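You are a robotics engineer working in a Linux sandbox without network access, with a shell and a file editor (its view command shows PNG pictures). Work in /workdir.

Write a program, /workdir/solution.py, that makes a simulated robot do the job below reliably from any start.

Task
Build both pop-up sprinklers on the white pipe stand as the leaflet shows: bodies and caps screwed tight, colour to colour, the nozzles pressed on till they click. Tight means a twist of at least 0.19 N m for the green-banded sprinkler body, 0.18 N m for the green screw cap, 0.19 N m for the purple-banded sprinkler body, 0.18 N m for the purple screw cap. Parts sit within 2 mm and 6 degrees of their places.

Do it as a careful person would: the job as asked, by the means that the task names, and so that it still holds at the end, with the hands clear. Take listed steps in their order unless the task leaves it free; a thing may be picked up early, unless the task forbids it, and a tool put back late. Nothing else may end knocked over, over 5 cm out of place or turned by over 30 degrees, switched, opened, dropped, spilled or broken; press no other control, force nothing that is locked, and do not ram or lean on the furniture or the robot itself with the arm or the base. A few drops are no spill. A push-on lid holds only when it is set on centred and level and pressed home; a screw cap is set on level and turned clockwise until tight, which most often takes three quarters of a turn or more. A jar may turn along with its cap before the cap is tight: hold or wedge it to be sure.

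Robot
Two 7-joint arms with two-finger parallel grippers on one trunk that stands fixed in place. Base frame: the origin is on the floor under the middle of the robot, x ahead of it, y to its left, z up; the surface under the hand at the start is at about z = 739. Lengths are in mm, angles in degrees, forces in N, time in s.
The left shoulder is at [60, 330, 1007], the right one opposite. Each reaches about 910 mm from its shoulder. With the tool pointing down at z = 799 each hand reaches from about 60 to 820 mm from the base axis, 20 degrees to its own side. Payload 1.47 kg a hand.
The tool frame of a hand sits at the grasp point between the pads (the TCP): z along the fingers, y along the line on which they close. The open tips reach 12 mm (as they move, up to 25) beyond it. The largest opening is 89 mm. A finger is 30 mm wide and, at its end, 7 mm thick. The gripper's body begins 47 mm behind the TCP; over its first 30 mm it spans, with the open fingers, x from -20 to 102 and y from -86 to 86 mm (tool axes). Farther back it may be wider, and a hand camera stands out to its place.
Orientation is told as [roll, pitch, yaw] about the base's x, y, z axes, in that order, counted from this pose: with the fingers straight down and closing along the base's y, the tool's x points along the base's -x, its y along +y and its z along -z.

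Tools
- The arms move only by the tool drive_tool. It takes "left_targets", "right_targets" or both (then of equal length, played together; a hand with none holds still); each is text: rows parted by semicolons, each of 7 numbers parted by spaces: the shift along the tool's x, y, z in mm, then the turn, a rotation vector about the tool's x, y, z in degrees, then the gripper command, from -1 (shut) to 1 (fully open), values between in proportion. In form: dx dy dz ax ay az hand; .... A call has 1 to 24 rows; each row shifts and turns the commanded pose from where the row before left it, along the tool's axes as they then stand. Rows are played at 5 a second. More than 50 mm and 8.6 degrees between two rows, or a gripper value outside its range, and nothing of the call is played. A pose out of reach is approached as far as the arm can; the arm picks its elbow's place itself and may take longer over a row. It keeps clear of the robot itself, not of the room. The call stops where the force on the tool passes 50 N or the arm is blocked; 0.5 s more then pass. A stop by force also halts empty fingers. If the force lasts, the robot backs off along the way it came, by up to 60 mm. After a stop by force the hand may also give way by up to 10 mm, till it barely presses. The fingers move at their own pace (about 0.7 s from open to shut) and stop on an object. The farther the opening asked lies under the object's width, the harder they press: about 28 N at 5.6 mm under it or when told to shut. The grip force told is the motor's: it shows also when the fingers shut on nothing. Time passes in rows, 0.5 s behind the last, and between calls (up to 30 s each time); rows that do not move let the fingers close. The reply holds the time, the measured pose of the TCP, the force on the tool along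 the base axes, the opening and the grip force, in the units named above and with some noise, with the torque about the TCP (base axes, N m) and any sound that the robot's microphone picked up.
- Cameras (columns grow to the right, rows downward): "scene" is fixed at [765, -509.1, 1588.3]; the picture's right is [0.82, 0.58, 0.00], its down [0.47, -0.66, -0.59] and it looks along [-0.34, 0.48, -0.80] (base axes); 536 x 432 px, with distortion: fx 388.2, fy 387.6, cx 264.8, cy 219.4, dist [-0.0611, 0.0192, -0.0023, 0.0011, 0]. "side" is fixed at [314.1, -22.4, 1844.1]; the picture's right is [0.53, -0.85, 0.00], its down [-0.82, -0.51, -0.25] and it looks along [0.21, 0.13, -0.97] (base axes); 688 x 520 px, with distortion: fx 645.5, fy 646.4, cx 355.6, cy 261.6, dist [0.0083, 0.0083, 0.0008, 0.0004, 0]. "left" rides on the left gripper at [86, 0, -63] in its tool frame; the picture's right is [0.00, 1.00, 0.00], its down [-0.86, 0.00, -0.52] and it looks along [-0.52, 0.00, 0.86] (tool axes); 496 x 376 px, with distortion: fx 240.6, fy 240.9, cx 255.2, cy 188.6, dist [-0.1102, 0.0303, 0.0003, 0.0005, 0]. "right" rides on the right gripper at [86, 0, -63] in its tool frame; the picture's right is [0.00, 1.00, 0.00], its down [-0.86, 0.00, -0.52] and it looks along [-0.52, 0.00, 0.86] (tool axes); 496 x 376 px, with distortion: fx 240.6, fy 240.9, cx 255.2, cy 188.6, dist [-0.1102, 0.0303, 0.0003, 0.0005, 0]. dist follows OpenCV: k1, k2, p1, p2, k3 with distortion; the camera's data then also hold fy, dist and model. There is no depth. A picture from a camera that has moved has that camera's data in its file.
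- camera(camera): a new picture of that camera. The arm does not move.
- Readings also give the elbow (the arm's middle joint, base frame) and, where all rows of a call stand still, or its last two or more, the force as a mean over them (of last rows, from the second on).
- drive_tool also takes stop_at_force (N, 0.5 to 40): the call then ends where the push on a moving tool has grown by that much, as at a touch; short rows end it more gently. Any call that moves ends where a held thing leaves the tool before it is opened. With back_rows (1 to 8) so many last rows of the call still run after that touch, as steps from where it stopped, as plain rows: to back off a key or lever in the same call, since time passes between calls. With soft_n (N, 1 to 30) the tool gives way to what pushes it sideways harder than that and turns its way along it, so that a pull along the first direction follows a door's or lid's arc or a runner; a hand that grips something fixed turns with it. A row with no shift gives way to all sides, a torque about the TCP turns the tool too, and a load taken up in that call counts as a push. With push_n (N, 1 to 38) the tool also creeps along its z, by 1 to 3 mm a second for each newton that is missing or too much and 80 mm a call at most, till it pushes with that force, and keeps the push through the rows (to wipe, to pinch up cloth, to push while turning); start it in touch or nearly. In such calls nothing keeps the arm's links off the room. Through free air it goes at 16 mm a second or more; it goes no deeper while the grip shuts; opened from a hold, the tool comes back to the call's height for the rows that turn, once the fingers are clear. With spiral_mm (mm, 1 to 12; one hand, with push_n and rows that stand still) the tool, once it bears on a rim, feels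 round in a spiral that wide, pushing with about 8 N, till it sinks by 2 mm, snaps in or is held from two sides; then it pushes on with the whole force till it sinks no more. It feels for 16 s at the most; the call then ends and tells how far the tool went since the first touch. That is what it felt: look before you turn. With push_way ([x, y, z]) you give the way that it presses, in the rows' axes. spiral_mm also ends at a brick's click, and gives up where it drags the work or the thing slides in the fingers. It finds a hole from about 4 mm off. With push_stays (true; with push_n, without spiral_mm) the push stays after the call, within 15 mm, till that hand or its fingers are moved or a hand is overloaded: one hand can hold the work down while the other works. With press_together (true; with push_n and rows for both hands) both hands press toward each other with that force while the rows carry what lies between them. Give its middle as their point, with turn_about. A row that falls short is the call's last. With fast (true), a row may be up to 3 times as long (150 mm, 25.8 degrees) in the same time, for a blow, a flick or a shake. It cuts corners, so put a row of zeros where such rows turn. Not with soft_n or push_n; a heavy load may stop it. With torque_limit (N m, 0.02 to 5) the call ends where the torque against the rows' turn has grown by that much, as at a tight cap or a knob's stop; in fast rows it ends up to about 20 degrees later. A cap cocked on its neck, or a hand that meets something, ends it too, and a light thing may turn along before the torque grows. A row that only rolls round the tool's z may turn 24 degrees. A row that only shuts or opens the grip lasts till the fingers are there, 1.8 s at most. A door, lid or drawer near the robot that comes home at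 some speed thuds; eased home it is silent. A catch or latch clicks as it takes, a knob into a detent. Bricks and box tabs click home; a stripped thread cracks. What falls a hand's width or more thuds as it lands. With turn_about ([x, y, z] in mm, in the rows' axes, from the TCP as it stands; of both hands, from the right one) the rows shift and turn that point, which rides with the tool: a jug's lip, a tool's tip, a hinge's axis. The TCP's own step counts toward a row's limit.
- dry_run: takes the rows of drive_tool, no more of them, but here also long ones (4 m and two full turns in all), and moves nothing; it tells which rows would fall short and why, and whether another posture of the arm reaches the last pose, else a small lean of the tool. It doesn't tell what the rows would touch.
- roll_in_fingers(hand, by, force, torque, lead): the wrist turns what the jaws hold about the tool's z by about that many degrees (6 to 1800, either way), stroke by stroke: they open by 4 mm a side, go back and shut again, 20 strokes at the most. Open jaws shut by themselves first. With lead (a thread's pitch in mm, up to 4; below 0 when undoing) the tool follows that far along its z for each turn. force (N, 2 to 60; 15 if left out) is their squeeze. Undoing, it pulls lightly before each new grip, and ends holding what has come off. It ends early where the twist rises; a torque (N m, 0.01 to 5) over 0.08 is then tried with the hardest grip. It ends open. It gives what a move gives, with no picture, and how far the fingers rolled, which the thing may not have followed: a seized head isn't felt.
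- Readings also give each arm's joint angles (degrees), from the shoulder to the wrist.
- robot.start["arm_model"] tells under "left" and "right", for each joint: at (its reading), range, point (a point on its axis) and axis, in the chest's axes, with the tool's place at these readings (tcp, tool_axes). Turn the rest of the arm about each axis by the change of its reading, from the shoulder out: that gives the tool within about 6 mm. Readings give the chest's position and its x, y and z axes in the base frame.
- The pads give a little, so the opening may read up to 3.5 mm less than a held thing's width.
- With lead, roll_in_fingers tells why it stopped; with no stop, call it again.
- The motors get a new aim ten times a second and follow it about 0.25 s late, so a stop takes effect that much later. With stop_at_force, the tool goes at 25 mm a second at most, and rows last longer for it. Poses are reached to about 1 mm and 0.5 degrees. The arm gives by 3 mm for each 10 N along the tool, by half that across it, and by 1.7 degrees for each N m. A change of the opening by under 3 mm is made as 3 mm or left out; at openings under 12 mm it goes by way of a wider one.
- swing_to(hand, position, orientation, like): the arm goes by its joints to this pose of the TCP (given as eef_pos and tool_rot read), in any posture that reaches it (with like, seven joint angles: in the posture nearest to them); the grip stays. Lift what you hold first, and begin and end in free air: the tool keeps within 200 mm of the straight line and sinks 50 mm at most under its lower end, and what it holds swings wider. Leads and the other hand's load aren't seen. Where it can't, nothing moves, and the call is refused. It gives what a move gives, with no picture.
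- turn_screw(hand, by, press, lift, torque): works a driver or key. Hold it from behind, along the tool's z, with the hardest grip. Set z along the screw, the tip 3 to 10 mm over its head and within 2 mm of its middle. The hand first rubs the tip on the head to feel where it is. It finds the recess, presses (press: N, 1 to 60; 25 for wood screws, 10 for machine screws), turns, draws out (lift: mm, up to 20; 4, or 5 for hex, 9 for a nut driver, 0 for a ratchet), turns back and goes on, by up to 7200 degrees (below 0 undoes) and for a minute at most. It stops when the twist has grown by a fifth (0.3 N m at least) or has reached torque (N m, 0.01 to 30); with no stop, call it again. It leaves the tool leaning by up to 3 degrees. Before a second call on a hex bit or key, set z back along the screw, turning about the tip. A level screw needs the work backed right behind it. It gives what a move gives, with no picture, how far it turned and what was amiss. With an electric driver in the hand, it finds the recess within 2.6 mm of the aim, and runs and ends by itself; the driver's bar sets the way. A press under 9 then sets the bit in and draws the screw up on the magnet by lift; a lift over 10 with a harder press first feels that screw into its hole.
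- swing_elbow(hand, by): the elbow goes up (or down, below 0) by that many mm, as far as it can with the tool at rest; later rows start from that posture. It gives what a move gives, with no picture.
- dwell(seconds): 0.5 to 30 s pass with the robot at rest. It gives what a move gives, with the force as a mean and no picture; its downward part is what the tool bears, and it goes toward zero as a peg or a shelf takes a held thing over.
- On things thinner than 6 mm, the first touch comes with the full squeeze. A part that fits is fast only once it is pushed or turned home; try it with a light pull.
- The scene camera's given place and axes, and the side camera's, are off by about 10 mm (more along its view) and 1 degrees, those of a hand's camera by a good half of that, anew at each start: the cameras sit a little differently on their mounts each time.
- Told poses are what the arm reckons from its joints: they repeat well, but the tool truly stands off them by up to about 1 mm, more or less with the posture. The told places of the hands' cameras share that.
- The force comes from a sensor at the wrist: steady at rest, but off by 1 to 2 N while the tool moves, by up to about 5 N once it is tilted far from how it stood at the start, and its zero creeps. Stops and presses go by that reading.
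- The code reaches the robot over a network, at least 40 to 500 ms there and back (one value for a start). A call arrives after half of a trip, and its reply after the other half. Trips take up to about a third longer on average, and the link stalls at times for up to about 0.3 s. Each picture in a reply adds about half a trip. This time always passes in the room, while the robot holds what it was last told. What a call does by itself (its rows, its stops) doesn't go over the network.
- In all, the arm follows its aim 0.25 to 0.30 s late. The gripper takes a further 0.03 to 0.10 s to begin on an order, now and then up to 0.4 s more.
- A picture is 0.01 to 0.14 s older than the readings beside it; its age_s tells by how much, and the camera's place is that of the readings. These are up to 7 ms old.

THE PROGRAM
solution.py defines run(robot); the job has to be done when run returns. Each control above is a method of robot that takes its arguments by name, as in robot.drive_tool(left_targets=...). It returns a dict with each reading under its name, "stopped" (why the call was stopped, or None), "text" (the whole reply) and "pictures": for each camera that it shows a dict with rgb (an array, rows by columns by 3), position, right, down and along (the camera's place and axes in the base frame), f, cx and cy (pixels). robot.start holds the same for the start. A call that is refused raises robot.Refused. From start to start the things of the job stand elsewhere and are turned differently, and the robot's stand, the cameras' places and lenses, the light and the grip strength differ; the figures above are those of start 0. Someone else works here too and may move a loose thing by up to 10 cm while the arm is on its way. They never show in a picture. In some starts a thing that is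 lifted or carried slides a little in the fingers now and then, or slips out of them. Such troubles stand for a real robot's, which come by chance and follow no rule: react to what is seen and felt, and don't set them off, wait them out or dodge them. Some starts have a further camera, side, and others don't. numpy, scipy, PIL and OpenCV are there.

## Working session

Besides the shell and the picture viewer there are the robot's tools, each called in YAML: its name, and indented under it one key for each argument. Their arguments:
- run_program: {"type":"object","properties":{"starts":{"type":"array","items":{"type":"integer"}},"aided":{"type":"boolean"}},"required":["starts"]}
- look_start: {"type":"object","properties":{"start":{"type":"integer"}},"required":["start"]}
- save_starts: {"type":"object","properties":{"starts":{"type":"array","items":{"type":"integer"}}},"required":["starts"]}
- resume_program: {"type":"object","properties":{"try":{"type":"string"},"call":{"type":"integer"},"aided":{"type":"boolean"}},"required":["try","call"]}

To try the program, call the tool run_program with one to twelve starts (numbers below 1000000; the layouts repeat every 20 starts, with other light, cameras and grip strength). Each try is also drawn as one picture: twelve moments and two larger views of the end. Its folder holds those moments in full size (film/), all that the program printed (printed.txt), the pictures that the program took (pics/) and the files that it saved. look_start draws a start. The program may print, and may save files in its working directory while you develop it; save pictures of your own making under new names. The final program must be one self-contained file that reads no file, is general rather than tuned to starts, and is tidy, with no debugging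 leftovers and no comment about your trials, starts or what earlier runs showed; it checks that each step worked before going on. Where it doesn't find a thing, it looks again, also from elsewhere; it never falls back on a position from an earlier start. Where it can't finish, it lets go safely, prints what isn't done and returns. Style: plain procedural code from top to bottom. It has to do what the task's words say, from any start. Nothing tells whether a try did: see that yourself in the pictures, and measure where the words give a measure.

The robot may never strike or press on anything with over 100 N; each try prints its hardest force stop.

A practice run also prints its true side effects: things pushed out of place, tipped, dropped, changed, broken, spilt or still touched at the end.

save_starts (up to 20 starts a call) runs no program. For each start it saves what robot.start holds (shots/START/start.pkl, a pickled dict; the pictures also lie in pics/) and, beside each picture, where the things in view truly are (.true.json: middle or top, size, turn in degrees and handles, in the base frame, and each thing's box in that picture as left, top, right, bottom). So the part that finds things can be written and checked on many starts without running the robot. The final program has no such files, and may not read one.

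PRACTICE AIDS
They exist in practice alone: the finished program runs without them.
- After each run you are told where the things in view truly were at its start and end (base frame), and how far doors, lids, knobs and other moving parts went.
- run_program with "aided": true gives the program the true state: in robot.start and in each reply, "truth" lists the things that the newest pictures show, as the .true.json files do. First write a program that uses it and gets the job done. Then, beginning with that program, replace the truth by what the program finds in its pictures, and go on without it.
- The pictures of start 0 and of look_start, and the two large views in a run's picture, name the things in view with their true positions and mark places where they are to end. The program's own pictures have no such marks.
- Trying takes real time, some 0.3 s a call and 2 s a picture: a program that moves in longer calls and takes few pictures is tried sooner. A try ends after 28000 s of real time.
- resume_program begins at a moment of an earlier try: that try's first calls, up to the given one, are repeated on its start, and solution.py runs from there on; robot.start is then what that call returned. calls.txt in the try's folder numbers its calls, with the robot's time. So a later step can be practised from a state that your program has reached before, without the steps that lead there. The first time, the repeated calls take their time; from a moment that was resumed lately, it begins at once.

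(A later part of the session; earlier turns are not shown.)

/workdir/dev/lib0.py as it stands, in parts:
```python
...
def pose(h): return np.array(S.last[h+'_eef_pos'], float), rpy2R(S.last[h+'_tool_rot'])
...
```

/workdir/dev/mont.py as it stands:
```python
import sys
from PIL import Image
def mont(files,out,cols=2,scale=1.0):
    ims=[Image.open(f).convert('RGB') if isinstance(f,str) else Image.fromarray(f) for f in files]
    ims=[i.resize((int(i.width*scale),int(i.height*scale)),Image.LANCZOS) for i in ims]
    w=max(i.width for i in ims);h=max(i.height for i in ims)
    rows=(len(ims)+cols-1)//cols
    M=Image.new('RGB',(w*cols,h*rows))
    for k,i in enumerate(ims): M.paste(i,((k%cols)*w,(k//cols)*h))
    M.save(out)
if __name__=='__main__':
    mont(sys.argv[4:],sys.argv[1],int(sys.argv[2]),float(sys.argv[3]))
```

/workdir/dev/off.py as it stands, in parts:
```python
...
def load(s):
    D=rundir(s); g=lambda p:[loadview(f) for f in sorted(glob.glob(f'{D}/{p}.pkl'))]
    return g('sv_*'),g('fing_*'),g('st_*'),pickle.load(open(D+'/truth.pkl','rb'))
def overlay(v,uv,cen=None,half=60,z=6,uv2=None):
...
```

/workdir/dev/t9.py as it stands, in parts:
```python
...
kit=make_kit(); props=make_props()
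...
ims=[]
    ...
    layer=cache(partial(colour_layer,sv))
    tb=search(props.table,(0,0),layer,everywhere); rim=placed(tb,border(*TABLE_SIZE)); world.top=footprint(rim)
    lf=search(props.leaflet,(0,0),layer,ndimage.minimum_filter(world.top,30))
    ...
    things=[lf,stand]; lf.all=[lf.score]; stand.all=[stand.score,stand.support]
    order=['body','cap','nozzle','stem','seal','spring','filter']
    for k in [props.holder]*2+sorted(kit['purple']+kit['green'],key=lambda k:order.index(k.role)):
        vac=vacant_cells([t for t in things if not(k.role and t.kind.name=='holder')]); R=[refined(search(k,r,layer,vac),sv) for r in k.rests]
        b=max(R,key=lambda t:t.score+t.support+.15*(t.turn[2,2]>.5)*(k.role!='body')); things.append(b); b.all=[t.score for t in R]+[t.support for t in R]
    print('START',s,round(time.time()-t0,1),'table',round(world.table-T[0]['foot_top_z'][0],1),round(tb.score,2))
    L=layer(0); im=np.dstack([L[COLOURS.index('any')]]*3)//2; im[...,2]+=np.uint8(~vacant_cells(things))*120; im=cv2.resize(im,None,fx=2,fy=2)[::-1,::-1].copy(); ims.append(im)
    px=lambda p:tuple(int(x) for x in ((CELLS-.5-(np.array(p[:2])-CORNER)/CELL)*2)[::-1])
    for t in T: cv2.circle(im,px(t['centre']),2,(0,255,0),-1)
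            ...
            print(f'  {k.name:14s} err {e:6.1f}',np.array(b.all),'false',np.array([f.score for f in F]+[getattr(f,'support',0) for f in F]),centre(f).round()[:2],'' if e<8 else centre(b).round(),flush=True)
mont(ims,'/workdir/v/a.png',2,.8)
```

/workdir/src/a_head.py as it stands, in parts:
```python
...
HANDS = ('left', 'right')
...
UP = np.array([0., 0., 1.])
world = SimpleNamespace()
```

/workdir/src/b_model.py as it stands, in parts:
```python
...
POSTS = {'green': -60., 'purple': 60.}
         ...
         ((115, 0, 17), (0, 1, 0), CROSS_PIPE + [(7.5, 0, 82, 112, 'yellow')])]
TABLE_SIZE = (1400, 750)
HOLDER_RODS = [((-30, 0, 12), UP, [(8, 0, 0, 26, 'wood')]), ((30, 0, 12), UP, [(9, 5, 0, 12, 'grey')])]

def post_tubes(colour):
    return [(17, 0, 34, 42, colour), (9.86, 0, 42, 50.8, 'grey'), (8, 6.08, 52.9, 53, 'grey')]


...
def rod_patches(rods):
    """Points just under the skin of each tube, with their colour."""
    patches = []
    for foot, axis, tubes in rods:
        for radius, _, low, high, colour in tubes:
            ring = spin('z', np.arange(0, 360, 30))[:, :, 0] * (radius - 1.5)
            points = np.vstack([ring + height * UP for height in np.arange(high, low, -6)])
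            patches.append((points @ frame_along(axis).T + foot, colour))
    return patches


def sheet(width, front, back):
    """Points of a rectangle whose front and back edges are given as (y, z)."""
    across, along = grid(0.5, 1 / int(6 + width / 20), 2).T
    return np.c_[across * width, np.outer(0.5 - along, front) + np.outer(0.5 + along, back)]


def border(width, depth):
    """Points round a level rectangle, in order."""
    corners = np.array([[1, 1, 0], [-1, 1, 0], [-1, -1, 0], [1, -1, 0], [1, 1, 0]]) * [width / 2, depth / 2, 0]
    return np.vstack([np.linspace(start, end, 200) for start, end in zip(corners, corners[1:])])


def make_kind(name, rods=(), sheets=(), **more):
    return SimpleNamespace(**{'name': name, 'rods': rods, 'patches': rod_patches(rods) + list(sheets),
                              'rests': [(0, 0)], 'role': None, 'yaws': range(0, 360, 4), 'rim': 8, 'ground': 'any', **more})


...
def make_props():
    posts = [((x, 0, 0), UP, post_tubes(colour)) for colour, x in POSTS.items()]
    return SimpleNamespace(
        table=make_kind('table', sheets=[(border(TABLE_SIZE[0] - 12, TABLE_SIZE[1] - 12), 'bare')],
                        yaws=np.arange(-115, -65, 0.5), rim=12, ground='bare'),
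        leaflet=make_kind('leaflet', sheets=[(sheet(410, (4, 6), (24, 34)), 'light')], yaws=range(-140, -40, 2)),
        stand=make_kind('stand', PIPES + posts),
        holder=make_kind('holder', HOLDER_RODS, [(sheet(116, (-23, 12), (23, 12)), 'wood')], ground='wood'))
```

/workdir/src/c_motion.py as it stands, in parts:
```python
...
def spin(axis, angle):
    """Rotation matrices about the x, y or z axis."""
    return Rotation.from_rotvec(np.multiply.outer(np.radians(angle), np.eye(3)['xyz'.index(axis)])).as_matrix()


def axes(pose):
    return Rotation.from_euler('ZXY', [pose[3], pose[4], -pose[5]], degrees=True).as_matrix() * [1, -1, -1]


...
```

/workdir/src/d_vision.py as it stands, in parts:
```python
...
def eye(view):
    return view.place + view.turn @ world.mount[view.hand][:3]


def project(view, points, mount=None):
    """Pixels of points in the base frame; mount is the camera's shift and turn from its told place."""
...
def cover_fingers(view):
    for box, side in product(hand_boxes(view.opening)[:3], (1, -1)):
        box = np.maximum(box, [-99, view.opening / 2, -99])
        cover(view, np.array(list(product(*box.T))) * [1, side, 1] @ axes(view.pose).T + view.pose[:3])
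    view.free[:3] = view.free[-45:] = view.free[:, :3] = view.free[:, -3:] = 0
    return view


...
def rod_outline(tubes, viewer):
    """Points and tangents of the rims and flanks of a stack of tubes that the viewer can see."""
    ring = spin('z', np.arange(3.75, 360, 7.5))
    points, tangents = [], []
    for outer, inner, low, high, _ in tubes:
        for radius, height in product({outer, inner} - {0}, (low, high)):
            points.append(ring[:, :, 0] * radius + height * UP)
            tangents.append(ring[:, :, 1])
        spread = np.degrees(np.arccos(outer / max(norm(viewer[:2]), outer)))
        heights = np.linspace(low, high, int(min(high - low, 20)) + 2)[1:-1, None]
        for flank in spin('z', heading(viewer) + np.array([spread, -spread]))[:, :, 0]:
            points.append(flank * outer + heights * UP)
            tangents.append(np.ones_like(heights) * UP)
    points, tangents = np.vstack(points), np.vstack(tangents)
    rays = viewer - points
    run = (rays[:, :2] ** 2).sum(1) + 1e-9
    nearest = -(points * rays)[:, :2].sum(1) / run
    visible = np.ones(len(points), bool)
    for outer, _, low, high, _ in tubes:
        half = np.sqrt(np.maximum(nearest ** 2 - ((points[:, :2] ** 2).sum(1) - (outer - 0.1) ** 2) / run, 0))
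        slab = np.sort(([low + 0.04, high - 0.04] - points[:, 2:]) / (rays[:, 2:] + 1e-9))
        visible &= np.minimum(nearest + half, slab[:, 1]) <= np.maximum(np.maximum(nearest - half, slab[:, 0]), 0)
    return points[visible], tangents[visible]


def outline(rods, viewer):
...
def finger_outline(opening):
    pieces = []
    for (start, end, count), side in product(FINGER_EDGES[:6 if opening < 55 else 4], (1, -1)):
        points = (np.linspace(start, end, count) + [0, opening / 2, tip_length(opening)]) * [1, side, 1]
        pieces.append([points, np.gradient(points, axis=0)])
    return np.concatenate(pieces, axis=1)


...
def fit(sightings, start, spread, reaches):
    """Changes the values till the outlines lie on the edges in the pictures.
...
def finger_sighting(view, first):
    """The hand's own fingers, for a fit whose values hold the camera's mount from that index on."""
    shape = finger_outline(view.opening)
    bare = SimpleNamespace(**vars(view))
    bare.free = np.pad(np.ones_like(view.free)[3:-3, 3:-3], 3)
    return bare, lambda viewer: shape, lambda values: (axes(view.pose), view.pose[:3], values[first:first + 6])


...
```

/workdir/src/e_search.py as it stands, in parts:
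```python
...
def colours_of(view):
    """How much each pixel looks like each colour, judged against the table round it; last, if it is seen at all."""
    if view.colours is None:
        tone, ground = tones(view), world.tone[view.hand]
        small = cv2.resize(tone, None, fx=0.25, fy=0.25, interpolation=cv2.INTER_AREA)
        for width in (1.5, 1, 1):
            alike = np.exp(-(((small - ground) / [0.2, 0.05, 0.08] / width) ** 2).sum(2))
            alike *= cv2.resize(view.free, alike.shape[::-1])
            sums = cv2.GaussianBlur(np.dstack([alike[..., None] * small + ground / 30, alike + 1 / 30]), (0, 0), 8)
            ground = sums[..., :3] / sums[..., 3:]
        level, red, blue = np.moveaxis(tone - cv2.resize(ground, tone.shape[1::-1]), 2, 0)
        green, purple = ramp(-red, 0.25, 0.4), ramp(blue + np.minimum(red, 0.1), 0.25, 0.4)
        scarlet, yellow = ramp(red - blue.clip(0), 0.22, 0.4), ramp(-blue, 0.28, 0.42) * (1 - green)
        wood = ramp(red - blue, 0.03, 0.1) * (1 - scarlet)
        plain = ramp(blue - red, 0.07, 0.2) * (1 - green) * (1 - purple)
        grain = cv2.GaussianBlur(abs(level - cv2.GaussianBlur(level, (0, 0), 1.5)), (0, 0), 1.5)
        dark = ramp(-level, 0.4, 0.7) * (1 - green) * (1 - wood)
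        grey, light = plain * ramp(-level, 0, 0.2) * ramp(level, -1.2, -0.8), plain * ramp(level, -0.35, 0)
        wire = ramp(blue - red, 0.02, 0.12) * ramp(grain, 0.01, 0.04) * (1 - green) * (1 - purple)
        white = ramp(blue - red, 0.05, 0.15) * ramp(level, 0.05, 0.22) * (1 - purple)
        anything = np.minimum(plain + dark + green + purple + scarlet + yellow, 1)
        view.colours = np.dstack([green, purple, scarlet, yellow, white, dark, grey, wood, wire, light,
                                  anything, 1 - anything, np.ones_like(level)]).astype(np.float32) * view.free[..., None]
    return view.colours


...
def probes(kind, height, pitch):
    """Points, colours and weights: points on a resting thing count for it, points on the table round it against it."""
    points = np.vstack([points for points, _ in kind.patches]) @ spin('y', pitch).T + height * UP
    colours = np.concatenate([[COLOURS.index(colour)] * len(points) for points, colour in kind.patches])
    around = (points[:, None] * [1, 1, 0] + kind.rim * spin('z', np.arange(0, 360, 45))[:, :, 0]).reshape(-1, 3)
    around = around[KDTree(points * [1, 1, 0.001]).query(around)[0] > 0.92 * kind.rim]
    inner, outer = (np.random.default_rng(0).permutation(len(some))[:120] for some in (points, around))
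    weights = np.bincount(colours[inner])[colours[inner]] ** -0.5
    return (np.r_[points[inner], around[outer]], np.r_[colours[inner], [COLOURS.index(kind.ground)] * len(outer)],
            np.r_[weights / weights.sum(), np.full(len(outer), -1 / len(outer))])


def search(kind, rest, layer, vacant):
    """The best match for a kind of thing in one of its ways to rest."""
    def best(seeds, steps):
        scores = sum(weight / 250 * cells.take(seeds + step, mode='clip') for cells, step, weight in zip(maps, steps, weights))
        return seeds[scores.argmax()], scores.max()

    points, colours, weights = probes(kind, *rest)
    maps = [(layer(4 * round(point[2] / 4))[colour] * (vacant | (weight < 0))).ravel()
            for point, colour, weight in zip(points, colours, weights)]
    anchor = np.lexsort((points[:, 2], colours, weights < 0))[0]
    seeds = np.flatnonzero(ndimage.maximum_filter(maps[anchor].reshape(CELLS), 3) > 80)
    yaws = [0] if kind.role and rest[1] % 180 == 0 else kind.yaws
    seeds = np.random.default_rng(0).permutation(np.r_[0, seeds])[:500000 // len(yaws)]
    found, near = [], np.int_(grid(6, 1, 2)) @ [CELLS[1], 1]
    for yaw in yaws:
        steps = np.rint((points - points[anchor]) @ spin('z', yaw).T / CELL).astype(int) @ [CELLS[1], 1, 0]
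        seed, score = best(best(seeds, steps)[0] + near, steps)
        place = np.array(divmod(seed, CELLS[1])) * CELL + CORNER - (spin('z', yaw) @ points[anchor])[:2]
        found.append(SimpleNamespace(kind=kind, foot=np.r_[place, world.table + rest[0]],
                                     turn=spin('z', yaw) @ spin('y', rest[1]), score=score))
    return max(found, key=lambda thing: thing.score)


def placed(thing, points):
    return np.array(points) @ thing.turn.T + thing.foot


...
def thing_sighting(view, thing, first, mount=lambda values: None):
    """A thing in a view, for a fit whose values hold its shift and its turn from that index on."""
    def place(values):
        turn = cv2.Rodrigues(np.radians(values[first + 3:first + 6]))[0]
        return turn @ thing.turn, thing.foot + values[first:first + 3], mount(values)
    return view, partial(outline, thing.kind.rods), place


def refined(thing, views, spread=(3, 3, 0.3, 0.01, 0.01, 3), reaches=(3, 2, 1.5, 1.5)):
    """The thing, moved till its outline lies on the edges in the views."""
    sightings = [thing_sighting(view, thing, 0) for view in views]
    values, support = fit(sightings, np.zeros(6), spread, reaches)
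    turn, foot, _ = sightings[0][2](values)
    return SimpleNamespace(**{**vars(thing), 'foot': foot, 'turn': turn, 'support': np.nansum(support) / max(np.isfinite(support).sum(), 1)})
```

View /workdir/v/a.png

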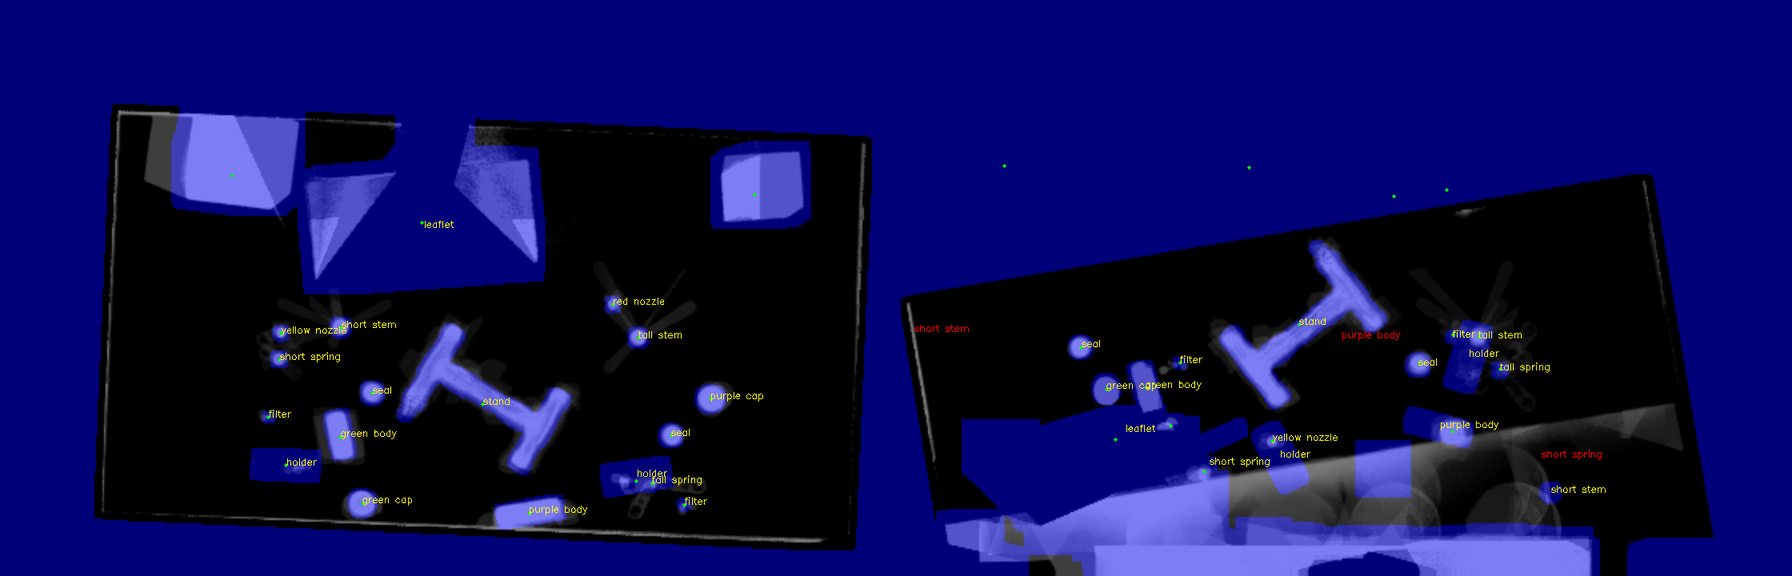

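```bash
cd /workdir; python - <<'E'
p='src/b_model.py'; s=open(p).read()
a=s.index("TABLE_SIZE ="); b=s.index("def post_tubes")
s=s[:a]+'''HOLDER_RODS = [((-30, 0, 12), UP, [(8, 0, 0, 26, 'wood')]), ((30, 0, 12), UP, [(9, 5, 0, 12, 'grey')]),
               *[((0, y, 12), (1, 0, 0), [(0, 0, -60, 0, 'wood'), (0, 0, 0, 60, 'wood')]) for y in (-25, 25)],
               *[((x, 0, 12), (0, 1, 0), [(0, 0, -25, 25, 'wood')]) for x in (-60, 60)]]


'''+s[b:]
a=s.index("def border"); b=s.index("def make_kind")
s=s[:a]+'''def border(width, front, back):
    """Points along the sides and the front of a level rectangle."""
    corners = [(-width / 2, back, 0), (-width / 2, front, 0), (width / 2, front, 0), (width / 2, back, 0)]
    return np.vstack([np.linspace(start, end, 100) for start, end in zip(corners, corners[1:])])


'''+s[b:]
s=s.replace("""        table=make_kind('table', sheets=[(border(TABLE_SIZE[0] - 12, TABLE_SIZE[1] - 12), 'bare')],
                        yaws=np.arange(-115, -65, 0.5), rim=12, ground='bare'),
        leaflet=make_kind('leaflet', sheets=[(sheet(410, (4, 6), (24, 34)), 'light')], yaws=range(-140, -40, 2)),
""","""        table=make_kind('table', sheets=[(border(1388, 6, 300), 'bare')], beside=(border(1412, -6, 300), 'bare'),
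                        yaws=np.arange(-115, -65, 0.5)),
        leaflet=make_kind('leaflet', sheets=[(sheet(410, (5, 6), (40, 55)), 'light')],
                          beside=(border(440, -7, 0), 'any'), yaws=range(-140, -40)),
""").replace("""[(sheet(116, (-23, 12), (23, 12)), 'wood')], ground='wood'))""","""[(sheet(110, (-20, 12), (20, 12)), 'wood')],
                         beside=(np.r_[border(140, -35, 35), border(140, 35, -35)], 'wood')))""").replace("'rim': 8, 'ground': 'any',","'beside': None,")
s=s.replace("        for radius, _, low, high, colour in tubes:\n            ring","        for radius, _, low, high, colour in filter(lambda tube: tube[0], tubes):\n            ring")
open(p,'w').write(s)
p='src/e_search.py'; s=open(p).read()
a=s.index("    around = (points[:, None]"); b=s.index("    inner, outer =")
s=s[:a]+'''    around = (points[:, None] * [1, 1, 0] + 8 * spin('z', np.arange(0, 360, 45))[:, :, 0]).reshape(-1, 3)
    around, ground = kind.beside or (around[KDTree(points * [1, 1, 0.001]).query(around)[0] > 7.3], 'any')
'''+s[b:]
s=s.replace("COLOURS.index(kind.ground)","COLOURS.index(ground)")
open(p,'w').write(s)
p='src/d_vision.py'; s=open(p).read()
s=s.replace("(outer - 0.1) ** 2","(0.99 * outer) ** 2")
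open(p,'w').write(s)
p='dev/t9.py'; s=open(p).read()
s=s.replace("rim=placed(tb,border(*TABLE_SIZE))","rim=placed(tb,np.r_[border(1390,5,375),border(-1390,745,375)])")
open(p,'w').write(s)
E
python dev/t9.py 42 43 45 46 47 > v/o1.txt & python dev/t9.py 48 49 52 55 56 > v/o2.txt; wait; cat v/o1.txt v/o2.txt
```

```text
START 42 11.9 table -1.1 0.53
  leaflet        err 1139.0 [0.02] false [0. 0.] [ 97. 702.] [ 808. -954.  738.]
  holder         err  659.9 [0.11 0.19] false [0.08 0.  ] [ 754. -826.] [ 736. -776.  738.]
  holder         err  671.6 [0.09 0.19] false [0.08 0.  ] [ 754. -826.] [ 668. -817.  738.]
  purple body    err  949.9 [0. 0. 0. 0. 0. 0.] false [0. 0. 0. 0. 0. 0.] [ 82. 822.] [ 82. 822. 798.]
  green body     err  668.7 [0. 0. 0. 0. 0. 0.] false [0. 0. 0. 0. 0. 0.] [ 99. 805.] [ 99. 805. 780.]
  purple cap     err  756.0 [0. 0. 0. 0. 0. 0.] false [0. 0. 0. 0. 0. 0.] [ 88. 840.] [ 88. 840. 747.]
  green cap      err  484.9 [0. 0. 0. 0. 0. 0.] false [0. 0. 0. 0. 0. 0.] [ 88. 840.] [ 88. 840. 747.]
  red nozzle     err 1121.2 [0. 0. 0. 0. 0. 0.] false [0. 0. 0. 0. 0. 0.] [ 95. 830.] [ 95. 830. 746.]
  yellow nozzle  err  585.0 [0. 0. 0. 0. 0. 0.] false [0. 0. 0. 0. 0. 0.] [ 95. 830.] [ 95. 830. 746.]
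  tall stem      err  705.6 [0.07 0.12 0.11 0.2  0.23 0.2 ] false [0.   0.09 0.   0.   0.01 0.  ] [688. 879.] [ 683. -752.  805.]
  short stem     err 1245.0 [0.07 0.13 0.06 0.19 0.19 0.19] false [0.   0.11 0.   0.   0.23 0.  ] [ 761. -816.] [ 707. -769.  787.]
  seal           err  629.1 [0. 0. 0. 0. 0. 0.] false [0. 0. 0. 0. 0. 0.] [106. 810.] [106. 810. 745.]
  seal           err  629.1 [0. 0. 0. 0. 0. 0.] false [0. 0. 0. 0. 0. 0.] [106. 810.] [106. 810. 745.]
  tall spring    err  659.9 [0.16 0.14 0.16 0.14 0.27 0.21 0.21 0.28] false [0.08 0.18 0.1  0.14 0.25 0.21 0.22 0.2 ] [ 625. -775.] [ 682. -831.  785.]
  short spring   err 1102.4 [0.13 0.17 0.11 0.14 0.22 0.23 0.19 0.2 ] false [0.05 0.14 0.08 0.03 0.23 0.26 0.2  0.19] [ 622. -775.] [ 635. -829.  780.]
  filter         err  688.5 [0.25 0.2  0.04 0.51 0.44 0.  ] false [0.09 0.08 0.04 0.24 0.39 0.  ] [ 943. -713.] [ 928. -740.  749.]
  filter         err  669.6 [0.17 0.13 0.04 0.48 0.35 0.  ] false [0.09 0.08 0.04 0.24 0.39 0.  ] [ 943. -713.] [ 925. -719.  749.]
START 43 14.2 table 0.2 0.67
  leaflet        err    8.4 [0.96] false [0.09 0.  ] [1125. -446.] [916. -85. 749.]
  holder         err   10.7 [0.46 0.58] false [0.39 0.  ] [740. 647.] [ 483. -392.  749.]
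START 45 13.7 table -0.3 0.9
  leaflet        err    6.3 [0.97] false [0.04 0.  ] [1070. -300.] 
START 46 13.8 table -1.9 0.83
  leaflet        err    4.9 [0.96] false [0.04 0.  ] [349. -10.] 
  holder         err  748.0 [0.53 0.45] false [0.18 0.  ] [1011. -221.] [ 555. -286.  747.]
START 47 14.6 table -1.5 0.87
  holder         err  707.7 [0.57 0.5 ] false [0.21 0.  ] [ 405. -460.] [ 281. -315.  746.]
START 48 14.2 table -0.6 0.87
  leaflet        err    4.9 [0.94] false [0.04 0.  ] [1067. -536.] 
START 49 11.5 table -0.4 0.53
  leaflet        err 1212.6 [0.04] false [0. 0.] [ 97. 702.] [ 814. -878.  733.]
  holder         err  701.4 [0. 0.] false [0. 0.] [ 69. 814.] [ 167. -825.  733.]
  holder         err  390.0 [0. 0.] false [0. 0.] [ 69. 814.] [ 69. 814. 733.]
  purple body    err 1125.2 [0. 0. 0. 0. 0. 0.] false [0. 0. 0. 0. 0. 0.] [ 82. 822.] [ 82. 822. 793.]
  green body     err  484.2 [0. 0. 0. 0. 0. 0.] false [0. 0. 0. 0. 0. 0.] [ 99. 805.] [ 99. 805. 775.]
  purple cap     err 1090.5 [0. 0. 0. 0. 0. 0.] false [0. 0. 0. 0. 0. 0.] [ 88. 840.] [ 88. 840. 742.]
  green cap      err  659.0 [0. 0. 0. 0. 0. 0.] false [0. 0. 0. 0. 0. 0.] [ 88. 840.] [ 88. 840. 742.]
  red nozzle     err  904.8 [0. 0. 0. 0. 0. 0.] false [0. 0. 0. 0. 0. 0.] [ 95. 830.] [ 95. 830. 741.]
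  yellow nozzle  err  465.5 [0. 0. 0. 0. 0. 0.] false [0. 0. 0. 0. 0. 0.] [ 95. 830.] [ 95. 830. 741.]
  tall stem      err  931.1 [0. 0. 0. 0. 0. 0.] false [0. 0. 0. 0. 0. 0.] [111. 815.] [111. 815. 800.]
  short stem     err  515.3 [0. 0. 0. 0. 0. 0.] false [0. 0. 0. 0. 0. 0.] [112. 822.] [112. 822. 782.]
  seal           err  550.0 [0. 0. 0. 0. 0. 0.] false [0. 0. 0. 0. 0. 0.] [106. 810.] [106. 810. 740.]
  seal           err  550.0 [0. 0. 0. 0. 0. 0.] false [0. 0. 0. 0. 0. 0.] [106. 810.] [106. 810. 740.]
  tall spring    err  602.5 [0.   0.2  0.12 0.16 0.   0.27 0.01 0.24] false [0.   0.02 0.12 0.   0.   0.37 0.3  0.  ] [ 694. -795.] [ 660. -799.  792.]
  short spring   err 1256.6 [0.07 0.09 0.16 0.13 0.3  0.28 0.28 0.26] false [0.04 0.09 0.16 0.09 0.27 0.28 0.28 0.26] [ 689. -810.] [ 664. -780.  762.]
  filter         err  600.2 [0. 0. 0. 0. 0. 0.] false [0. 0. 0. 0. 0. 0.] [ 99. 817.] [ 99. 817. 744.]
  filter         err  600.2 [0. 0. 0. 0. 0. 0.] false [0. 0. 0. 0. 0. 0.] [ 99. 817.] [ 99. 817. 744.]
START 52 13.4 table -1.0 0.64
  leaflet        err    6.9 [0.96] false [0.04 0.  ] [402. 200.] 
  holder         err  705.1 [0.5  0.38] false [0.24 0.  ] [ 480. -228.] [ 534. -260.  739.]
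  purple body    err    4.1 [0.14 0.4  0.16 0.2  0.59 0.19] false [0.05 0.06 0.16 0.2  0.15 0.19] [ 794. -162.] 
  red nozzle     err    4.3 [0.69 0.76 0.65 0.57 0.55 0.57] false [0. 0. 0. 0. 0. 0.] [ 95. 830.] 
  seal           err    4.7 [0.48 0.46 0.4  0.71 0.6  0.57] false [0.08 0.23 0.12 0.09 0.23 0.1 ] [1016. -149.] 
  filter         err    4.7 [0.53 0.32 0.26 0.69 0.2  0.17] false [0.25 0.32 0.26 0.11 0.2  0.17] [1021. -152.] 
START 55 13.7 table -0.4 0.9
  holder         err   10.7 [0.49 0.51] false [0.17 0.  ] [ 423. -387.] [ 364. -187.  739.]
START 56 14.4 table 0.4 0.86
  leaflet        err    4.4 [0.94] false [0.06 0.  ] [933. 497.] 
  holder         err   11.6 [0.59 0.48] false [0.17 0.  ] [ 905. -466.] [ 308. -354.  749.]
```

```bash
cd /workdir; python - <<'E'
p='src/e_search.py'; s=open(p).read()
s=s.replace("np.lexsort((points[:, 2], colours","np.lexsort((norm(points, axis=1), colours")
open(p,'w').write(s)
p='dev/t9.py'; s=open(p).read()
s=s.replace("    px=lambda","""    if os.environ.get('HOLD'):
        ims.pop(); hd=min([t for t in things if t.kind.name=='holder'],key=lambda t:t.foot[1])
        for v in sv[8:12]: ims.append(overlay(v,project(v,placed(hd,outline(hd.kind.rods,(eye(v)-hd.foot)@hd.turn)[0])),half=50,z=4))
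        v=sv[6]; ims.append(overlay(v,project(v,finger_outline(v.opening)[0]@axes(v.pose).T+v.pose[:3]),half=133,z=1.5)); print(world.mount)
    px=lambda""").replace("png',2,.8)","png',*((5,1) if os.environ.get('HOLD') else (2,.8)))")
open(p,'w').write(s)
E
HOLD=1 python dev/t9.py 52 56 42 | cut -c1-100
```

```text
START 52 13.2 table -0.9 0.64
{'left': array([ -1.96,   5.11, -13.23,  -0.03,  -0.09,  -0.02]), 'right': array([-5.4 ,  5.84, 11.4
  leaflet        err    6.8 [0.95] false [0.04 0.  ] [386. 273.] 
  holder         err  700.0 [0.5  0.38] false [0.19 0.  ] [ 498. -264.] [ 532. -255.  740.]
  purple body    err    4.1 [0.14 0.4  0.16 0.21 0.59 0.2 ] false [0.04 0.06 0.16 0.16 0.15 0.2 ] [ 
  red nozzle     err    4.3 [0.7  0.76 0.65 0.57 0.54 0.57] false [0. 0. 0. 0. 0. 0.] [103. 830.] 
  seal           err    4.7 [0.48 0.47 0.4  0.72 0.59 0.58] false [0.1  0.25 0.13 0.12 0.13 0.09] [1
  filter         err    4.7 [0.53 0.35 0.3  0.69 0.17 0.2 ] false [0.29 0.35 0.3  0.18 0.17 0.2 ] [1
START 56 13.1 table 0.4 0.86
{'left': array([-1.38,  0.32,  2.72, -0.18,  0.2 , -0.02]), 'right': array([-8.55,  0.09,  3.77, -0.
  leaflet        err    4.6 [0.94] false [0.05 0.  ] [934. 497.] 
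  holder         err   11.6 [0.59 0.49] false [0.35 0.  ] [ 919. -229.] [ 308. -354.  749.]
START 42 12.3 table -1.1 0.32
{'left': array([-0.2 ,  1.85,  1.62, -0.26, -0.2 ,  0.94]), 'right': array([ 6.39, -5.22, -9.12,  0.
  leaflet        err    6.0 [0.98] false [0. 0.] [155. 755.] 
  holder         err  374.3 [0.36 0.23] false [0.15 0.  ] [ 955. -209.] [760. 460. 738.]
  holder         err  268.1 [0.27 0.18] false [0.15 0.  ] [ 955. -209.] [663. 540. 738.]
  purple body    err  228.0 [0.   0.   0.04 0.   0.   0.18] false [0. 0. 0. 0. 0. 0.] [ 82. 822.] [6
  purple cap     err  756.0 [0. 0. 0. 0. 0. 0.] false [0. 0. 0. 0. 0. 0.] [ 88. 840.] [ 88. 840. 747
  green cap      err  484.9 [0. 0. 0. 0. 0. 0.] false [0. 0. 0. 0. 0. 0.] [ 88. 840.] [ 88. 840. 747
  red nozzle     err 1117.2 [0. 0. 0. 0. 0. 0.] false [0. 0. 0. 0. 0. 0.] [103. 830.] [103. 830. 746
  yellow nozzle  err  581.1 [0. 0. 0. 0. 0. 0.] false [0. 0. 0. 0. 0. 0.] [103. 830.] [103. 830. 746
  short stem     err  513.8 [0. 0. 0. 0. 0. 0.] false [0. 0. 0. 0. 0. 0.] [ 93. 819.] [ 93. 819. 787
  seal           err  327.0 [0.04 0.09 0.06 0.16 0.28 0.14] false [0.   0.01 0.01 0.   0.12 0.09] [1
  seal           err  351.5 [0.04 0.06 0.05 0.14 0.14 0.11] false [0.   0.01 0.01 0.   0.12 0.09] [1
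  tall spring    err  445.1 [0.17 0.06 0.07 0.2  0.23 0.22 0.17 0.23] false [0.11 0.04 0.09 0.15 0.2
  short spring   err  366.7 [0.08 0.09 0.09 0.09 0.29 0.28 0.18 0.31] false [0.05 0.05 0.06 0.02 0.2
  filter         err  409.3 [0.09 0.04 0.02 0.27 0.29 0.19] false [0.   0.01 0.02 0.   0.17 0.19] [1
  filter         err  400.5 [0.   0.04 0.02 0.   0.29 0.19] false [0.   0.01 0.02 0.   0.17 0.19] [1
```

View /workdir/v/a.png

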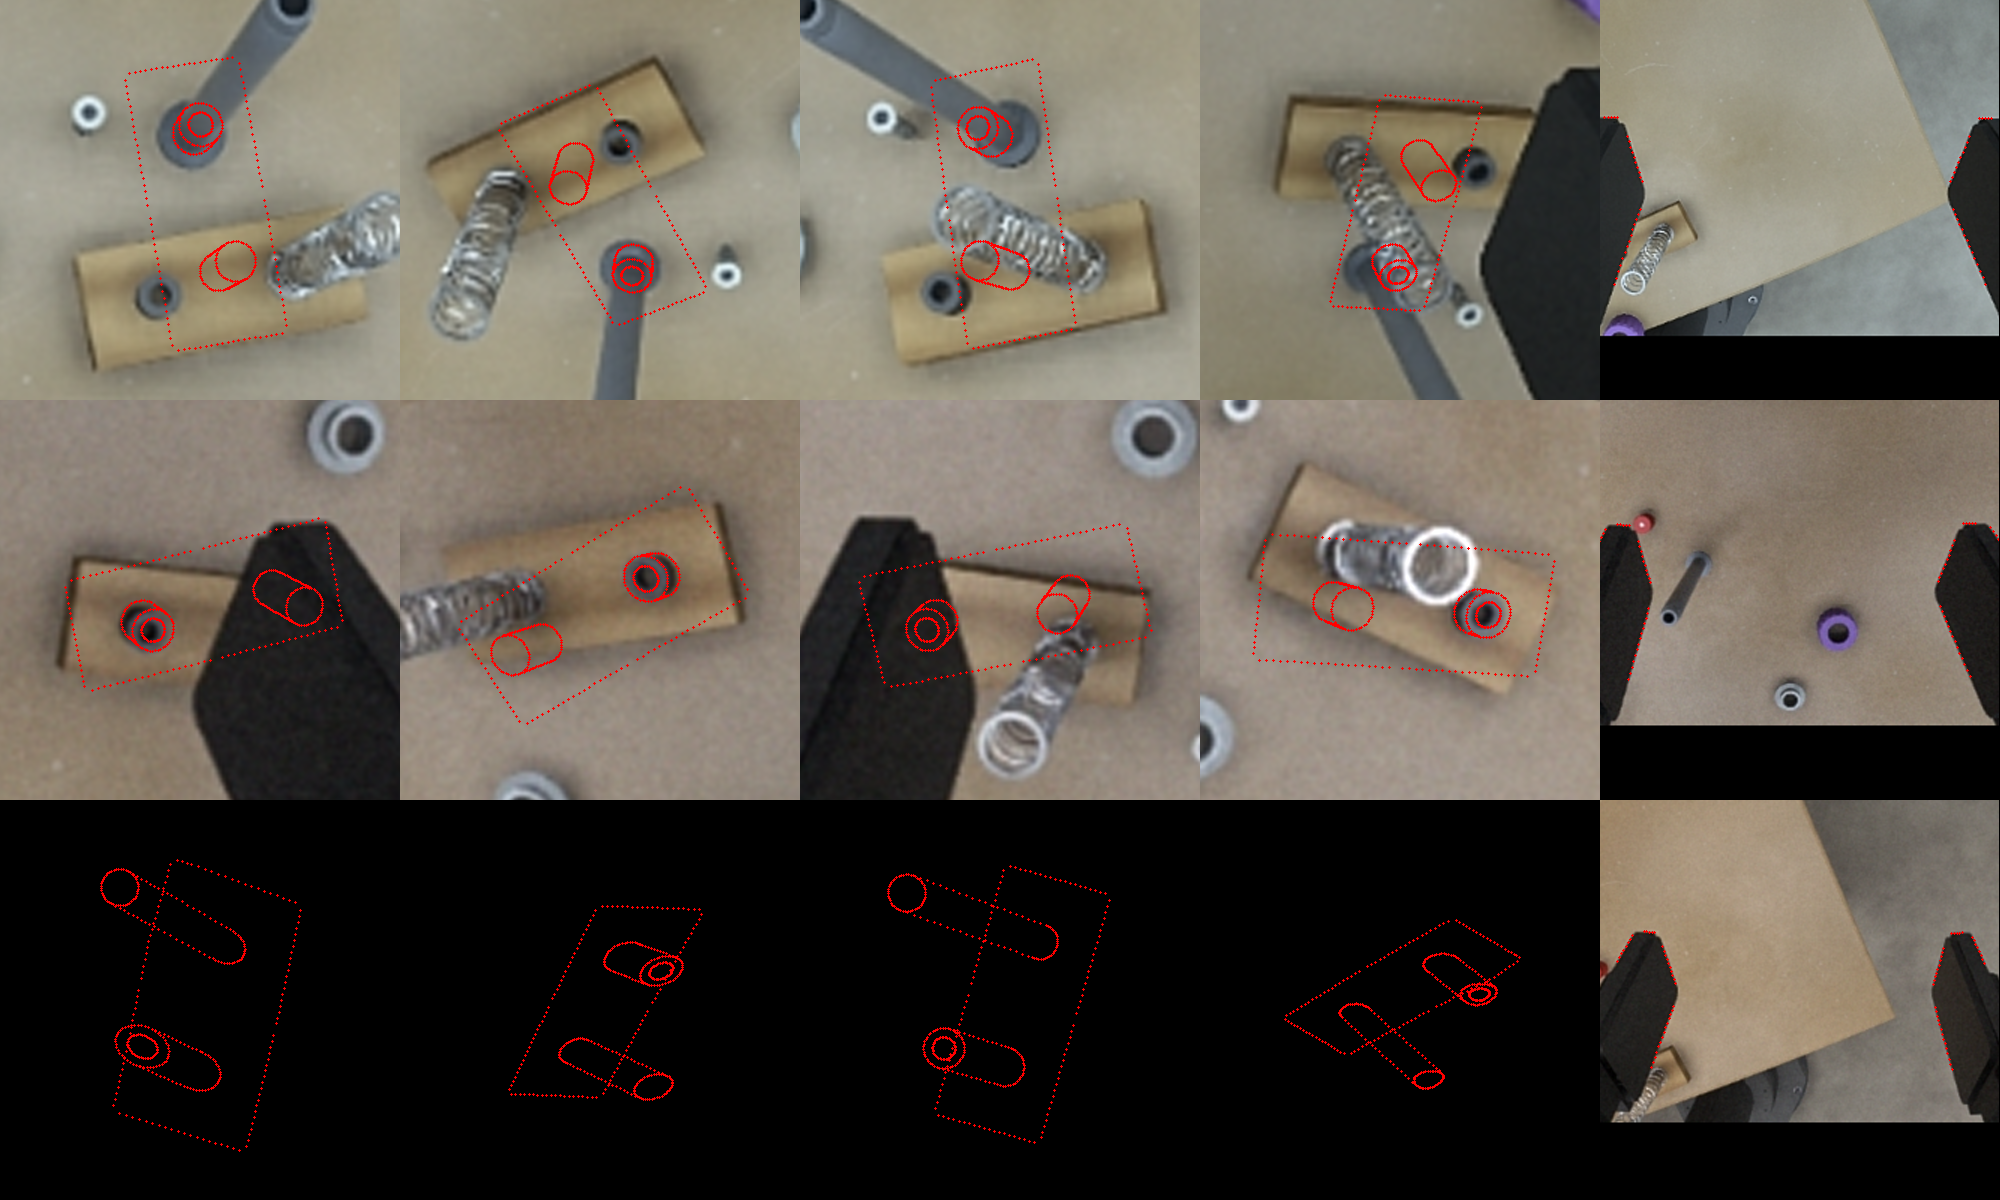

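```bash
cd /workdir; python - <<'E'
p='src/b_model.py'; s=open(p).read()
s=s.replace("""    return SimpleNamespace(
        table=make_kind('table', sheets=[(border(1388, 6, 300), 'bare')], beside=(border(1412, -6, 300), 'bare'),
                        yaws=np.arange(-115, -65, 0.5)),""","""    on_top, off_top = (np.vstack([border(1400 - 2 * way * gap, way * gap, 300) for gap in (4, 15, 40)]) for way in (1, -1))
    return SimpleNamespace(
        table=make_kind('table', sheets=[(on_top, 'bare')], beside=(off_top, 'bare'), yaws=np.arange(-115, -65, 0.5)),""")
open(p,'w').write(s)
p='src/e_search.py'; s=open(p).read()
s=s.replace("dark, grey, wood, wire, light,\n","dark, grey, np.maximum(wood, wire), wire, light,\n")
open(p,'w').write(s)
p='dev/t9.py'; s=open(p).read()
s=s.replace("'seal','spring'","'seal','holder','spring'").replace("[props.holder]*2+sorted(kit['purple']+kit['green'],key=lambda k:order.index(k.role))","sorted([props.holder]*2+kit['purple']+kit['green'],key=lambda k:order.index(k.name.split()[-1]))")
s=s.replace("    print('START'","""    solid=[t for t in things if t.kind.role in('cap','nozzle','stem','seal')]+[stand]
    sg=[finger_sighting(v,6*HANDS.index(v.hand)) for v in fg+[sv[0],sv[6]]]
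    sg+=[thing_sighting(v,t,12+6*i,lambda x,j=6*HANDS.index(v.hand):x[j:j+6]) for i,t in enumerate(solid) for v in sv]
    t1=time.time(); x,sup=fit(sg,np.r_[world.mount['left'],world.mount['right'],np.zeros(6*len(solid))],[5,5,5,1,1,1]*2+[3,3,3,.01,.01,1]*len(solid),(4,3,2,1.5,1.5))
    print('BA',round(time.time()-t1),x[:6]-world.mount['left'],x[6:12]-world.mount['right'],'z',x[14::6]+[t.foot[2]-T[0]['foot_top_z'][0] for t in solid],np.nanmean(sup).round(2))
    pickle.dump((world.mount,x,[(t.kind.name,t.foot,t.turn) for t in things],world.table),open(f'/workdir/v/det{s}.pkl','wb'))
    print('START'""")
open(p,'w').write(s)
E
python dev/t9.py 42 43 45 46 47 > v/o1.txt & python dev/t9.py 48 49 52 55 56 > v/o2.txt; wait; cat v/o1.txt v/o2.txt | cut -c1-190
```

```text
BA 4 [ 0.23  0.28 -0.2   0.1  -0.09  0.07] [ 0.25  0.6  -0.62  0.14 -0.04  0.17] z [-0.5  -0.69 -0.25 -0.18 -0.56 -0.75  0.19  0.14 -1.16] 0.86
START 42 17.3 table -1.1 0.4
  leaflet        err    6.0 [0.98] false [0.04 0.  ] [1044.  -72.] 
BA 4 [ 0.08  0.68 -0.07  0.27  0.01 -0.04] [ 0.04  1.93 -0.    0.27  0.03  0.2 ] z [ 0.24  0.05  0.58  0.48  0.64  0.05  0.46  0.79 -0.1 ] 0.84
START 43 17.8 table 0.2 0.71
  leaflet        err    7.5 [0.96] false [0.08 0.  ] [ 338. -615.] 
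  stand          err    1.5 [0.19 0.72] false [0.04 0.  ] [967. 372.] 
BA 4 [ 0.3  -0.06 -0.28 -0.05 -0.06  0.15] [ 0.18  0.06 -0.21 -0.03 -0.03  0.15] z [ 0.34  0.2   0.2   0.55  0.76  0.36  1.09  1.23 -0.11] 0.86
START 45 17.6 table -0.3 0.75
BA 3 [ 0.33 -0.15  0.05 -0.1  -0.13  0.  ] [ 0.07  0.08 -0.39 -0.08 -0.01  0.04] z [-0.93 -0.43 -0.76 -0.33  0.1  -1.54  1.3  -0.36 -1.48] 0.86
START 46 17.1 table -1.9 0.74
  leaflet        err    4.6 [0.97] false [0.05 0.  ] [862. 470.] 
  holder         err  751.6 [0.67 0.7 ] false [0.2 0. ] [258. 315.] [ 563. -288.  747.]
BA 4 [ 0.16 -0.2  -0.06 -0.16 -0.09 -0.13] [-0.12  0.34 -0.42  0.01  0.07 -0.06] z [-0.23 -1.11 -0.65 -1.02  0.09 -1.11 -0.77 -0.26 -1.25] 0.83
START 47 18.1 table -1.5 0.79
  holder         err  709.0 [0.64 0.76] false [0.15 0.  ] [ 410. -442.] [ 277. -315.  746.]
BA 4 [ 0.    0.19 -0.52  0.13  0.03  0.02] [-0.01 -0.07  0.45 -0.14  0.09 -0.02] z [-0.03 -1.04 -0.15 -0.37 -0.4  -0.77 -0.53  0.24 -0.74] 0.82
START 48 17.8 table -0.6 0.82
  leaflet        err    6.9 [0.94] false [0.04 0.  ] [1009.  386.] 
BA 4 [ 0.16 -0.03 -0.2  -0.1  -0.05  0.05] [-0.45  0.4   0.65  0.05  0.21 -0.04] z [-0.3  -0.07 -0.3   0.04 -0.3  -1.69  0.59  0.04 -0.57] 0.84
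START 49 17.5 table -0.4 0.43
  leaflet        err    7.2 [0.96] false [0.05 0.  ] [352. 459.] 
BA 3 [ 0.43  1.46 -1.21 -0.22 -0.04 -0.11] [-0.46  0.86 -0.46  0.54  0.19 -0.19] z [ 0.21  1.4  -0.13  1.48  0.18  1.03  1.64  0.78 -0.12] 0.82
START 52 16.6 table -0.9 0.56
  leaflet        err    6.8 [0.95] false [0.04 0.  ] [1056. -520.] 
  purple body    err    4.1 [0.14 0.4  0.16 0.21 0.59 0.2 ] false [0.05 0.06 0.16 0.15 0.29 0.2 ] [ 794. -163.] 
  red nozzle     err    4.3 [0.7  0.76 0.65 0.57 0.54 0.57] false [0. 0. 0. 0. 0. 0.] [103. 830.] 
  seal           err    4.7 [0.48 0.53 0.4  0.72 0.56 0.58] false [0.1  0.25 0.13 0.12 0.13 0.09] [1014. -153.] 
  holder         err  701.0 [0.57 0.62] false [0.17 0.  ] [991. 433.] [ 496. -263.  739.]
  filter         err    4.7 [0.53 0.35 0.3  0.69 0.17 0.2 ] false [0.29 0.35 0.3  0.18 0.17 0.2 ] [1023. -154.] 
BA 4 [ 0.31  0.32  0.23  0.02 -0.04  0.09] [-0.05  0.31 -0.5   0.12  0.07  0.04] z [ 0.24 -0.96 -0.09 -0.48  0.14 -0.15 -0.21  0.24 -0.62] 0.86
START 55 17.3 table -0.4 0.85
  leaflet        err    5.0 [0.96] false [0.06 0.  ] [1026. -258.] 
BA 3 [-0.03  0.32 -0.32  0.09 -0.   -0.1 ] [-0.04  0.48  0.18  0.19  0.12 -0.12] z [ 0.01  0.26  0.51  0.17  0.33  0.16  0.49  0.85 -0.21] 0.84
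START 56 17.6 table 0.4 0.8
  leaflet        err    4.6 [0.94] false [0.05 0.  ] [934. 497.] 
```

```bash
cd /workdir; cat > dev/t12.py <<'E'
exec(open('/workdir/dev/off.py').read())
for s in (42,43,45,46,47,48,49,52,55,56):
    sv,fg,st,T=load(s); m0,x,things,z=pickle.load(open(f'/workdir/v/det{s}.pkl','rb'))
    _,foot,turn=things[1]; zt=z+np.median(x[14::6])
    for i,h in enumerate(HANDS):
        V=[cover_fingers(v) for v in st[3*i:3*i+3]]; out=[]
        for world.mount in (m0,dict(left=x[:6],right=x[6:12])):
            c=min(POSTS,key=lambda c:norm((foot+turn[:,0]*POSTS[c]-V[0].pose[:3])[:2]))
            p=SimpleNamespace(kind=make_kind('post',[((0,0,0),UP,post_tubes(c)[1:])]),foot=foot+turn[:,0]*POSTS[c],turn=np.eye(3))
            j=refined(p,V,(5,5,5,.01,.01,.01),(6,4,3,2,1.5,1.5))
            e=np.array([((refined(j,[v],(5,5,.01,.01,.01,.01)).foot-j.foot)@axes(v.pose))[:2] for v in V])
            out+=['|',round(j.foot[2]-zt,1),round(j.foot[2]-T[0]['foot_top_z'][0],1),round(j.support,2),e.mean(0),e.std(0)]
        print(s,h[0],*out)
E
python dev/t12.py
```

```text
Traceback (most recent call last):
  File "/workdir/dev/t12.py", line 6, in <module>
    V=[cover_fingers(v) for v in st[3*i:3*i+3]]; out=[]
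       ~~~~~~~~~~~~~^^^
  File "/workdir/src/d_vision.py", line 42, in cover_fingers
    cover(view, np.array(list(product(*box.T))) * [1, side, 1] @ axes(view.pose).T + view.pose[:3])
    ~~~~~^^^^^^^^^^^^^^^^^^^^^^^^^^^^^^^^^^^^^^^^^^^^^^^^^^^^^^^^^^^^^^^^^^^^^^^^^^^^^^^^^^^^^^^^^^
  File "/workdir/src/d_vision.py", line 34, in cover
    hull = cv2.convexHull(project(view, points).round().astype(np.int32))
                          ~~~~~~~^^^^^^^^^^^^^^
  File "/workdir/src/d_vision.py", line 23, in project
    mount = world.mount[view.hand] if mount is None else mount
            ^^^^^^^^^^^
AttributeError: 'types.SimpleNamespace' object has no attribute 'mount'
```

```bash
cd /workdir; sed -i 's/    _,foot,turn=things\[1\];/    world.mount=m0; _,foot,turn=things[1];/' dev/t12.py; python dev/t12.py
```

```text
42 l | 0.6 -0.1 0.75 [0.   0.12] [0.11 0.07] | 0.6 -0.1 0.75 [0.01 0.12] [0.11 0.07]
42 r | 0.4 -0.4 0.76 [ 0.04 -0.1 ] [0.13 0.09] | 0.7 -0.0 0.74 [ 0.06 -0.  ] [0.14 0.09]
43 l | -0.6 -0.4 0.59 [-0.09 -0.07] [0.17 0.29] | -0.8 -0.5 0.63 [-0.11  0.01] [0.16 0.24]
43 r | 1.7 2.0 0.76 [ 0.03 -0.07] [0.12 0.08] | 3.7 4.0 0.77 [-0.02  0.07] [0.13 0.12]
45 l | -0.5 -0.2 0.62 [0.   0.17] [0.06 0.  ] | -0.3 -0.0 0.61 [-0.01  0.28] [0.11 0.05]
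45 r | -0.1 0.2 0.71 [0.03 0.19] [0.02 0.03] | 0.3 0.6 0.66 [0.06 0.32] [0.06 0.08]
46 l | 0.7 -0.1 0.59 [0.03 0.13] [0.11 0.09] | 0.8 0.1 0.59 [0.02 0.12] [0.13 0.09]
46 r | 1.6 0.9 0.7 [0.09 0.04] [0.2  0.11] | 2.2 1.5 0.7 [0.09 0.08] [0.2  0.12]
47 l | 0.3 -0.7 0.68 [ 0.   -0.12] [0.05 0.04] | 0.7 -0.3 0.68 [-0.   -0.19] [0.05 0.05]
47 r | 1.0 0.1 0.66 [ 0.02 -0.27] [0.03 0.06] | 1.6 0.6 0.67 [ 0.   -0.21] [0.02 0.04]
48 l | -0.0 -0.5 0.8 [ 0.02 -0.17] [0.04 0.05] | -0.3 -0.8 0.79 [ 0.02 -0.11] [0.06 0.06]
48 r | 0.5 0.1 0.62 [ 0.04 -0.31] [0.03 0.04] | 1.0 0.5 0.67 [-0.04 -0.06] [0.05 0.01]
49 l | 0.1 -0.4 0.69 [ 0.02 -0.05] [0.1  0.05] | 0.6 0.1 0.69 [ 0.02 -0.03] [0.1  0.06]
49 r | 0.4 -0.2 0.81 [-0.04 -0.12] [0.19 0.13] | 0.8 0.3 0.81 [0.   0.04] [0.2  0.13]
52 l | -0.3 0.2 0.54 [0.11 0.3 ] [0.19 0.1 ] | 1.8 2.3 0.72 [0.   0.03] [0.03 0.02]
52 r | -0.6 -0.1 0.65 [-0.09 -0.04] [0.12 0.15] | 0.4 0.8 0.82 [-0.   -0.25] [0.03 0.09]
55 l | 0.4 -0.0 0.84 [-0.02 -0.04] [0.09 0.07] | 0.9 0.4 0.84 [-0.02  0.15] [0.09 0.07]
55 r | 0.6 0.1 0.82 [-0.   -0.02] [0.04 0.03] | 0.6 0.2 0.8 [0.01 0.13] [0.03 0.04]
56 l | 0.1 0.4 0.65 [ 0.   -0.15] [0.07 0.1 ] | 0.3 0.6 0.65 [ 0.01 -0.17] [0.07 0.11]
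56 r | 0.7 1.0 0.76 [-0.02 -0.19] [0.08 0.1 ] | 0.8 1.0 0.77 [0.03 0.09] [0.11 0.06]
```

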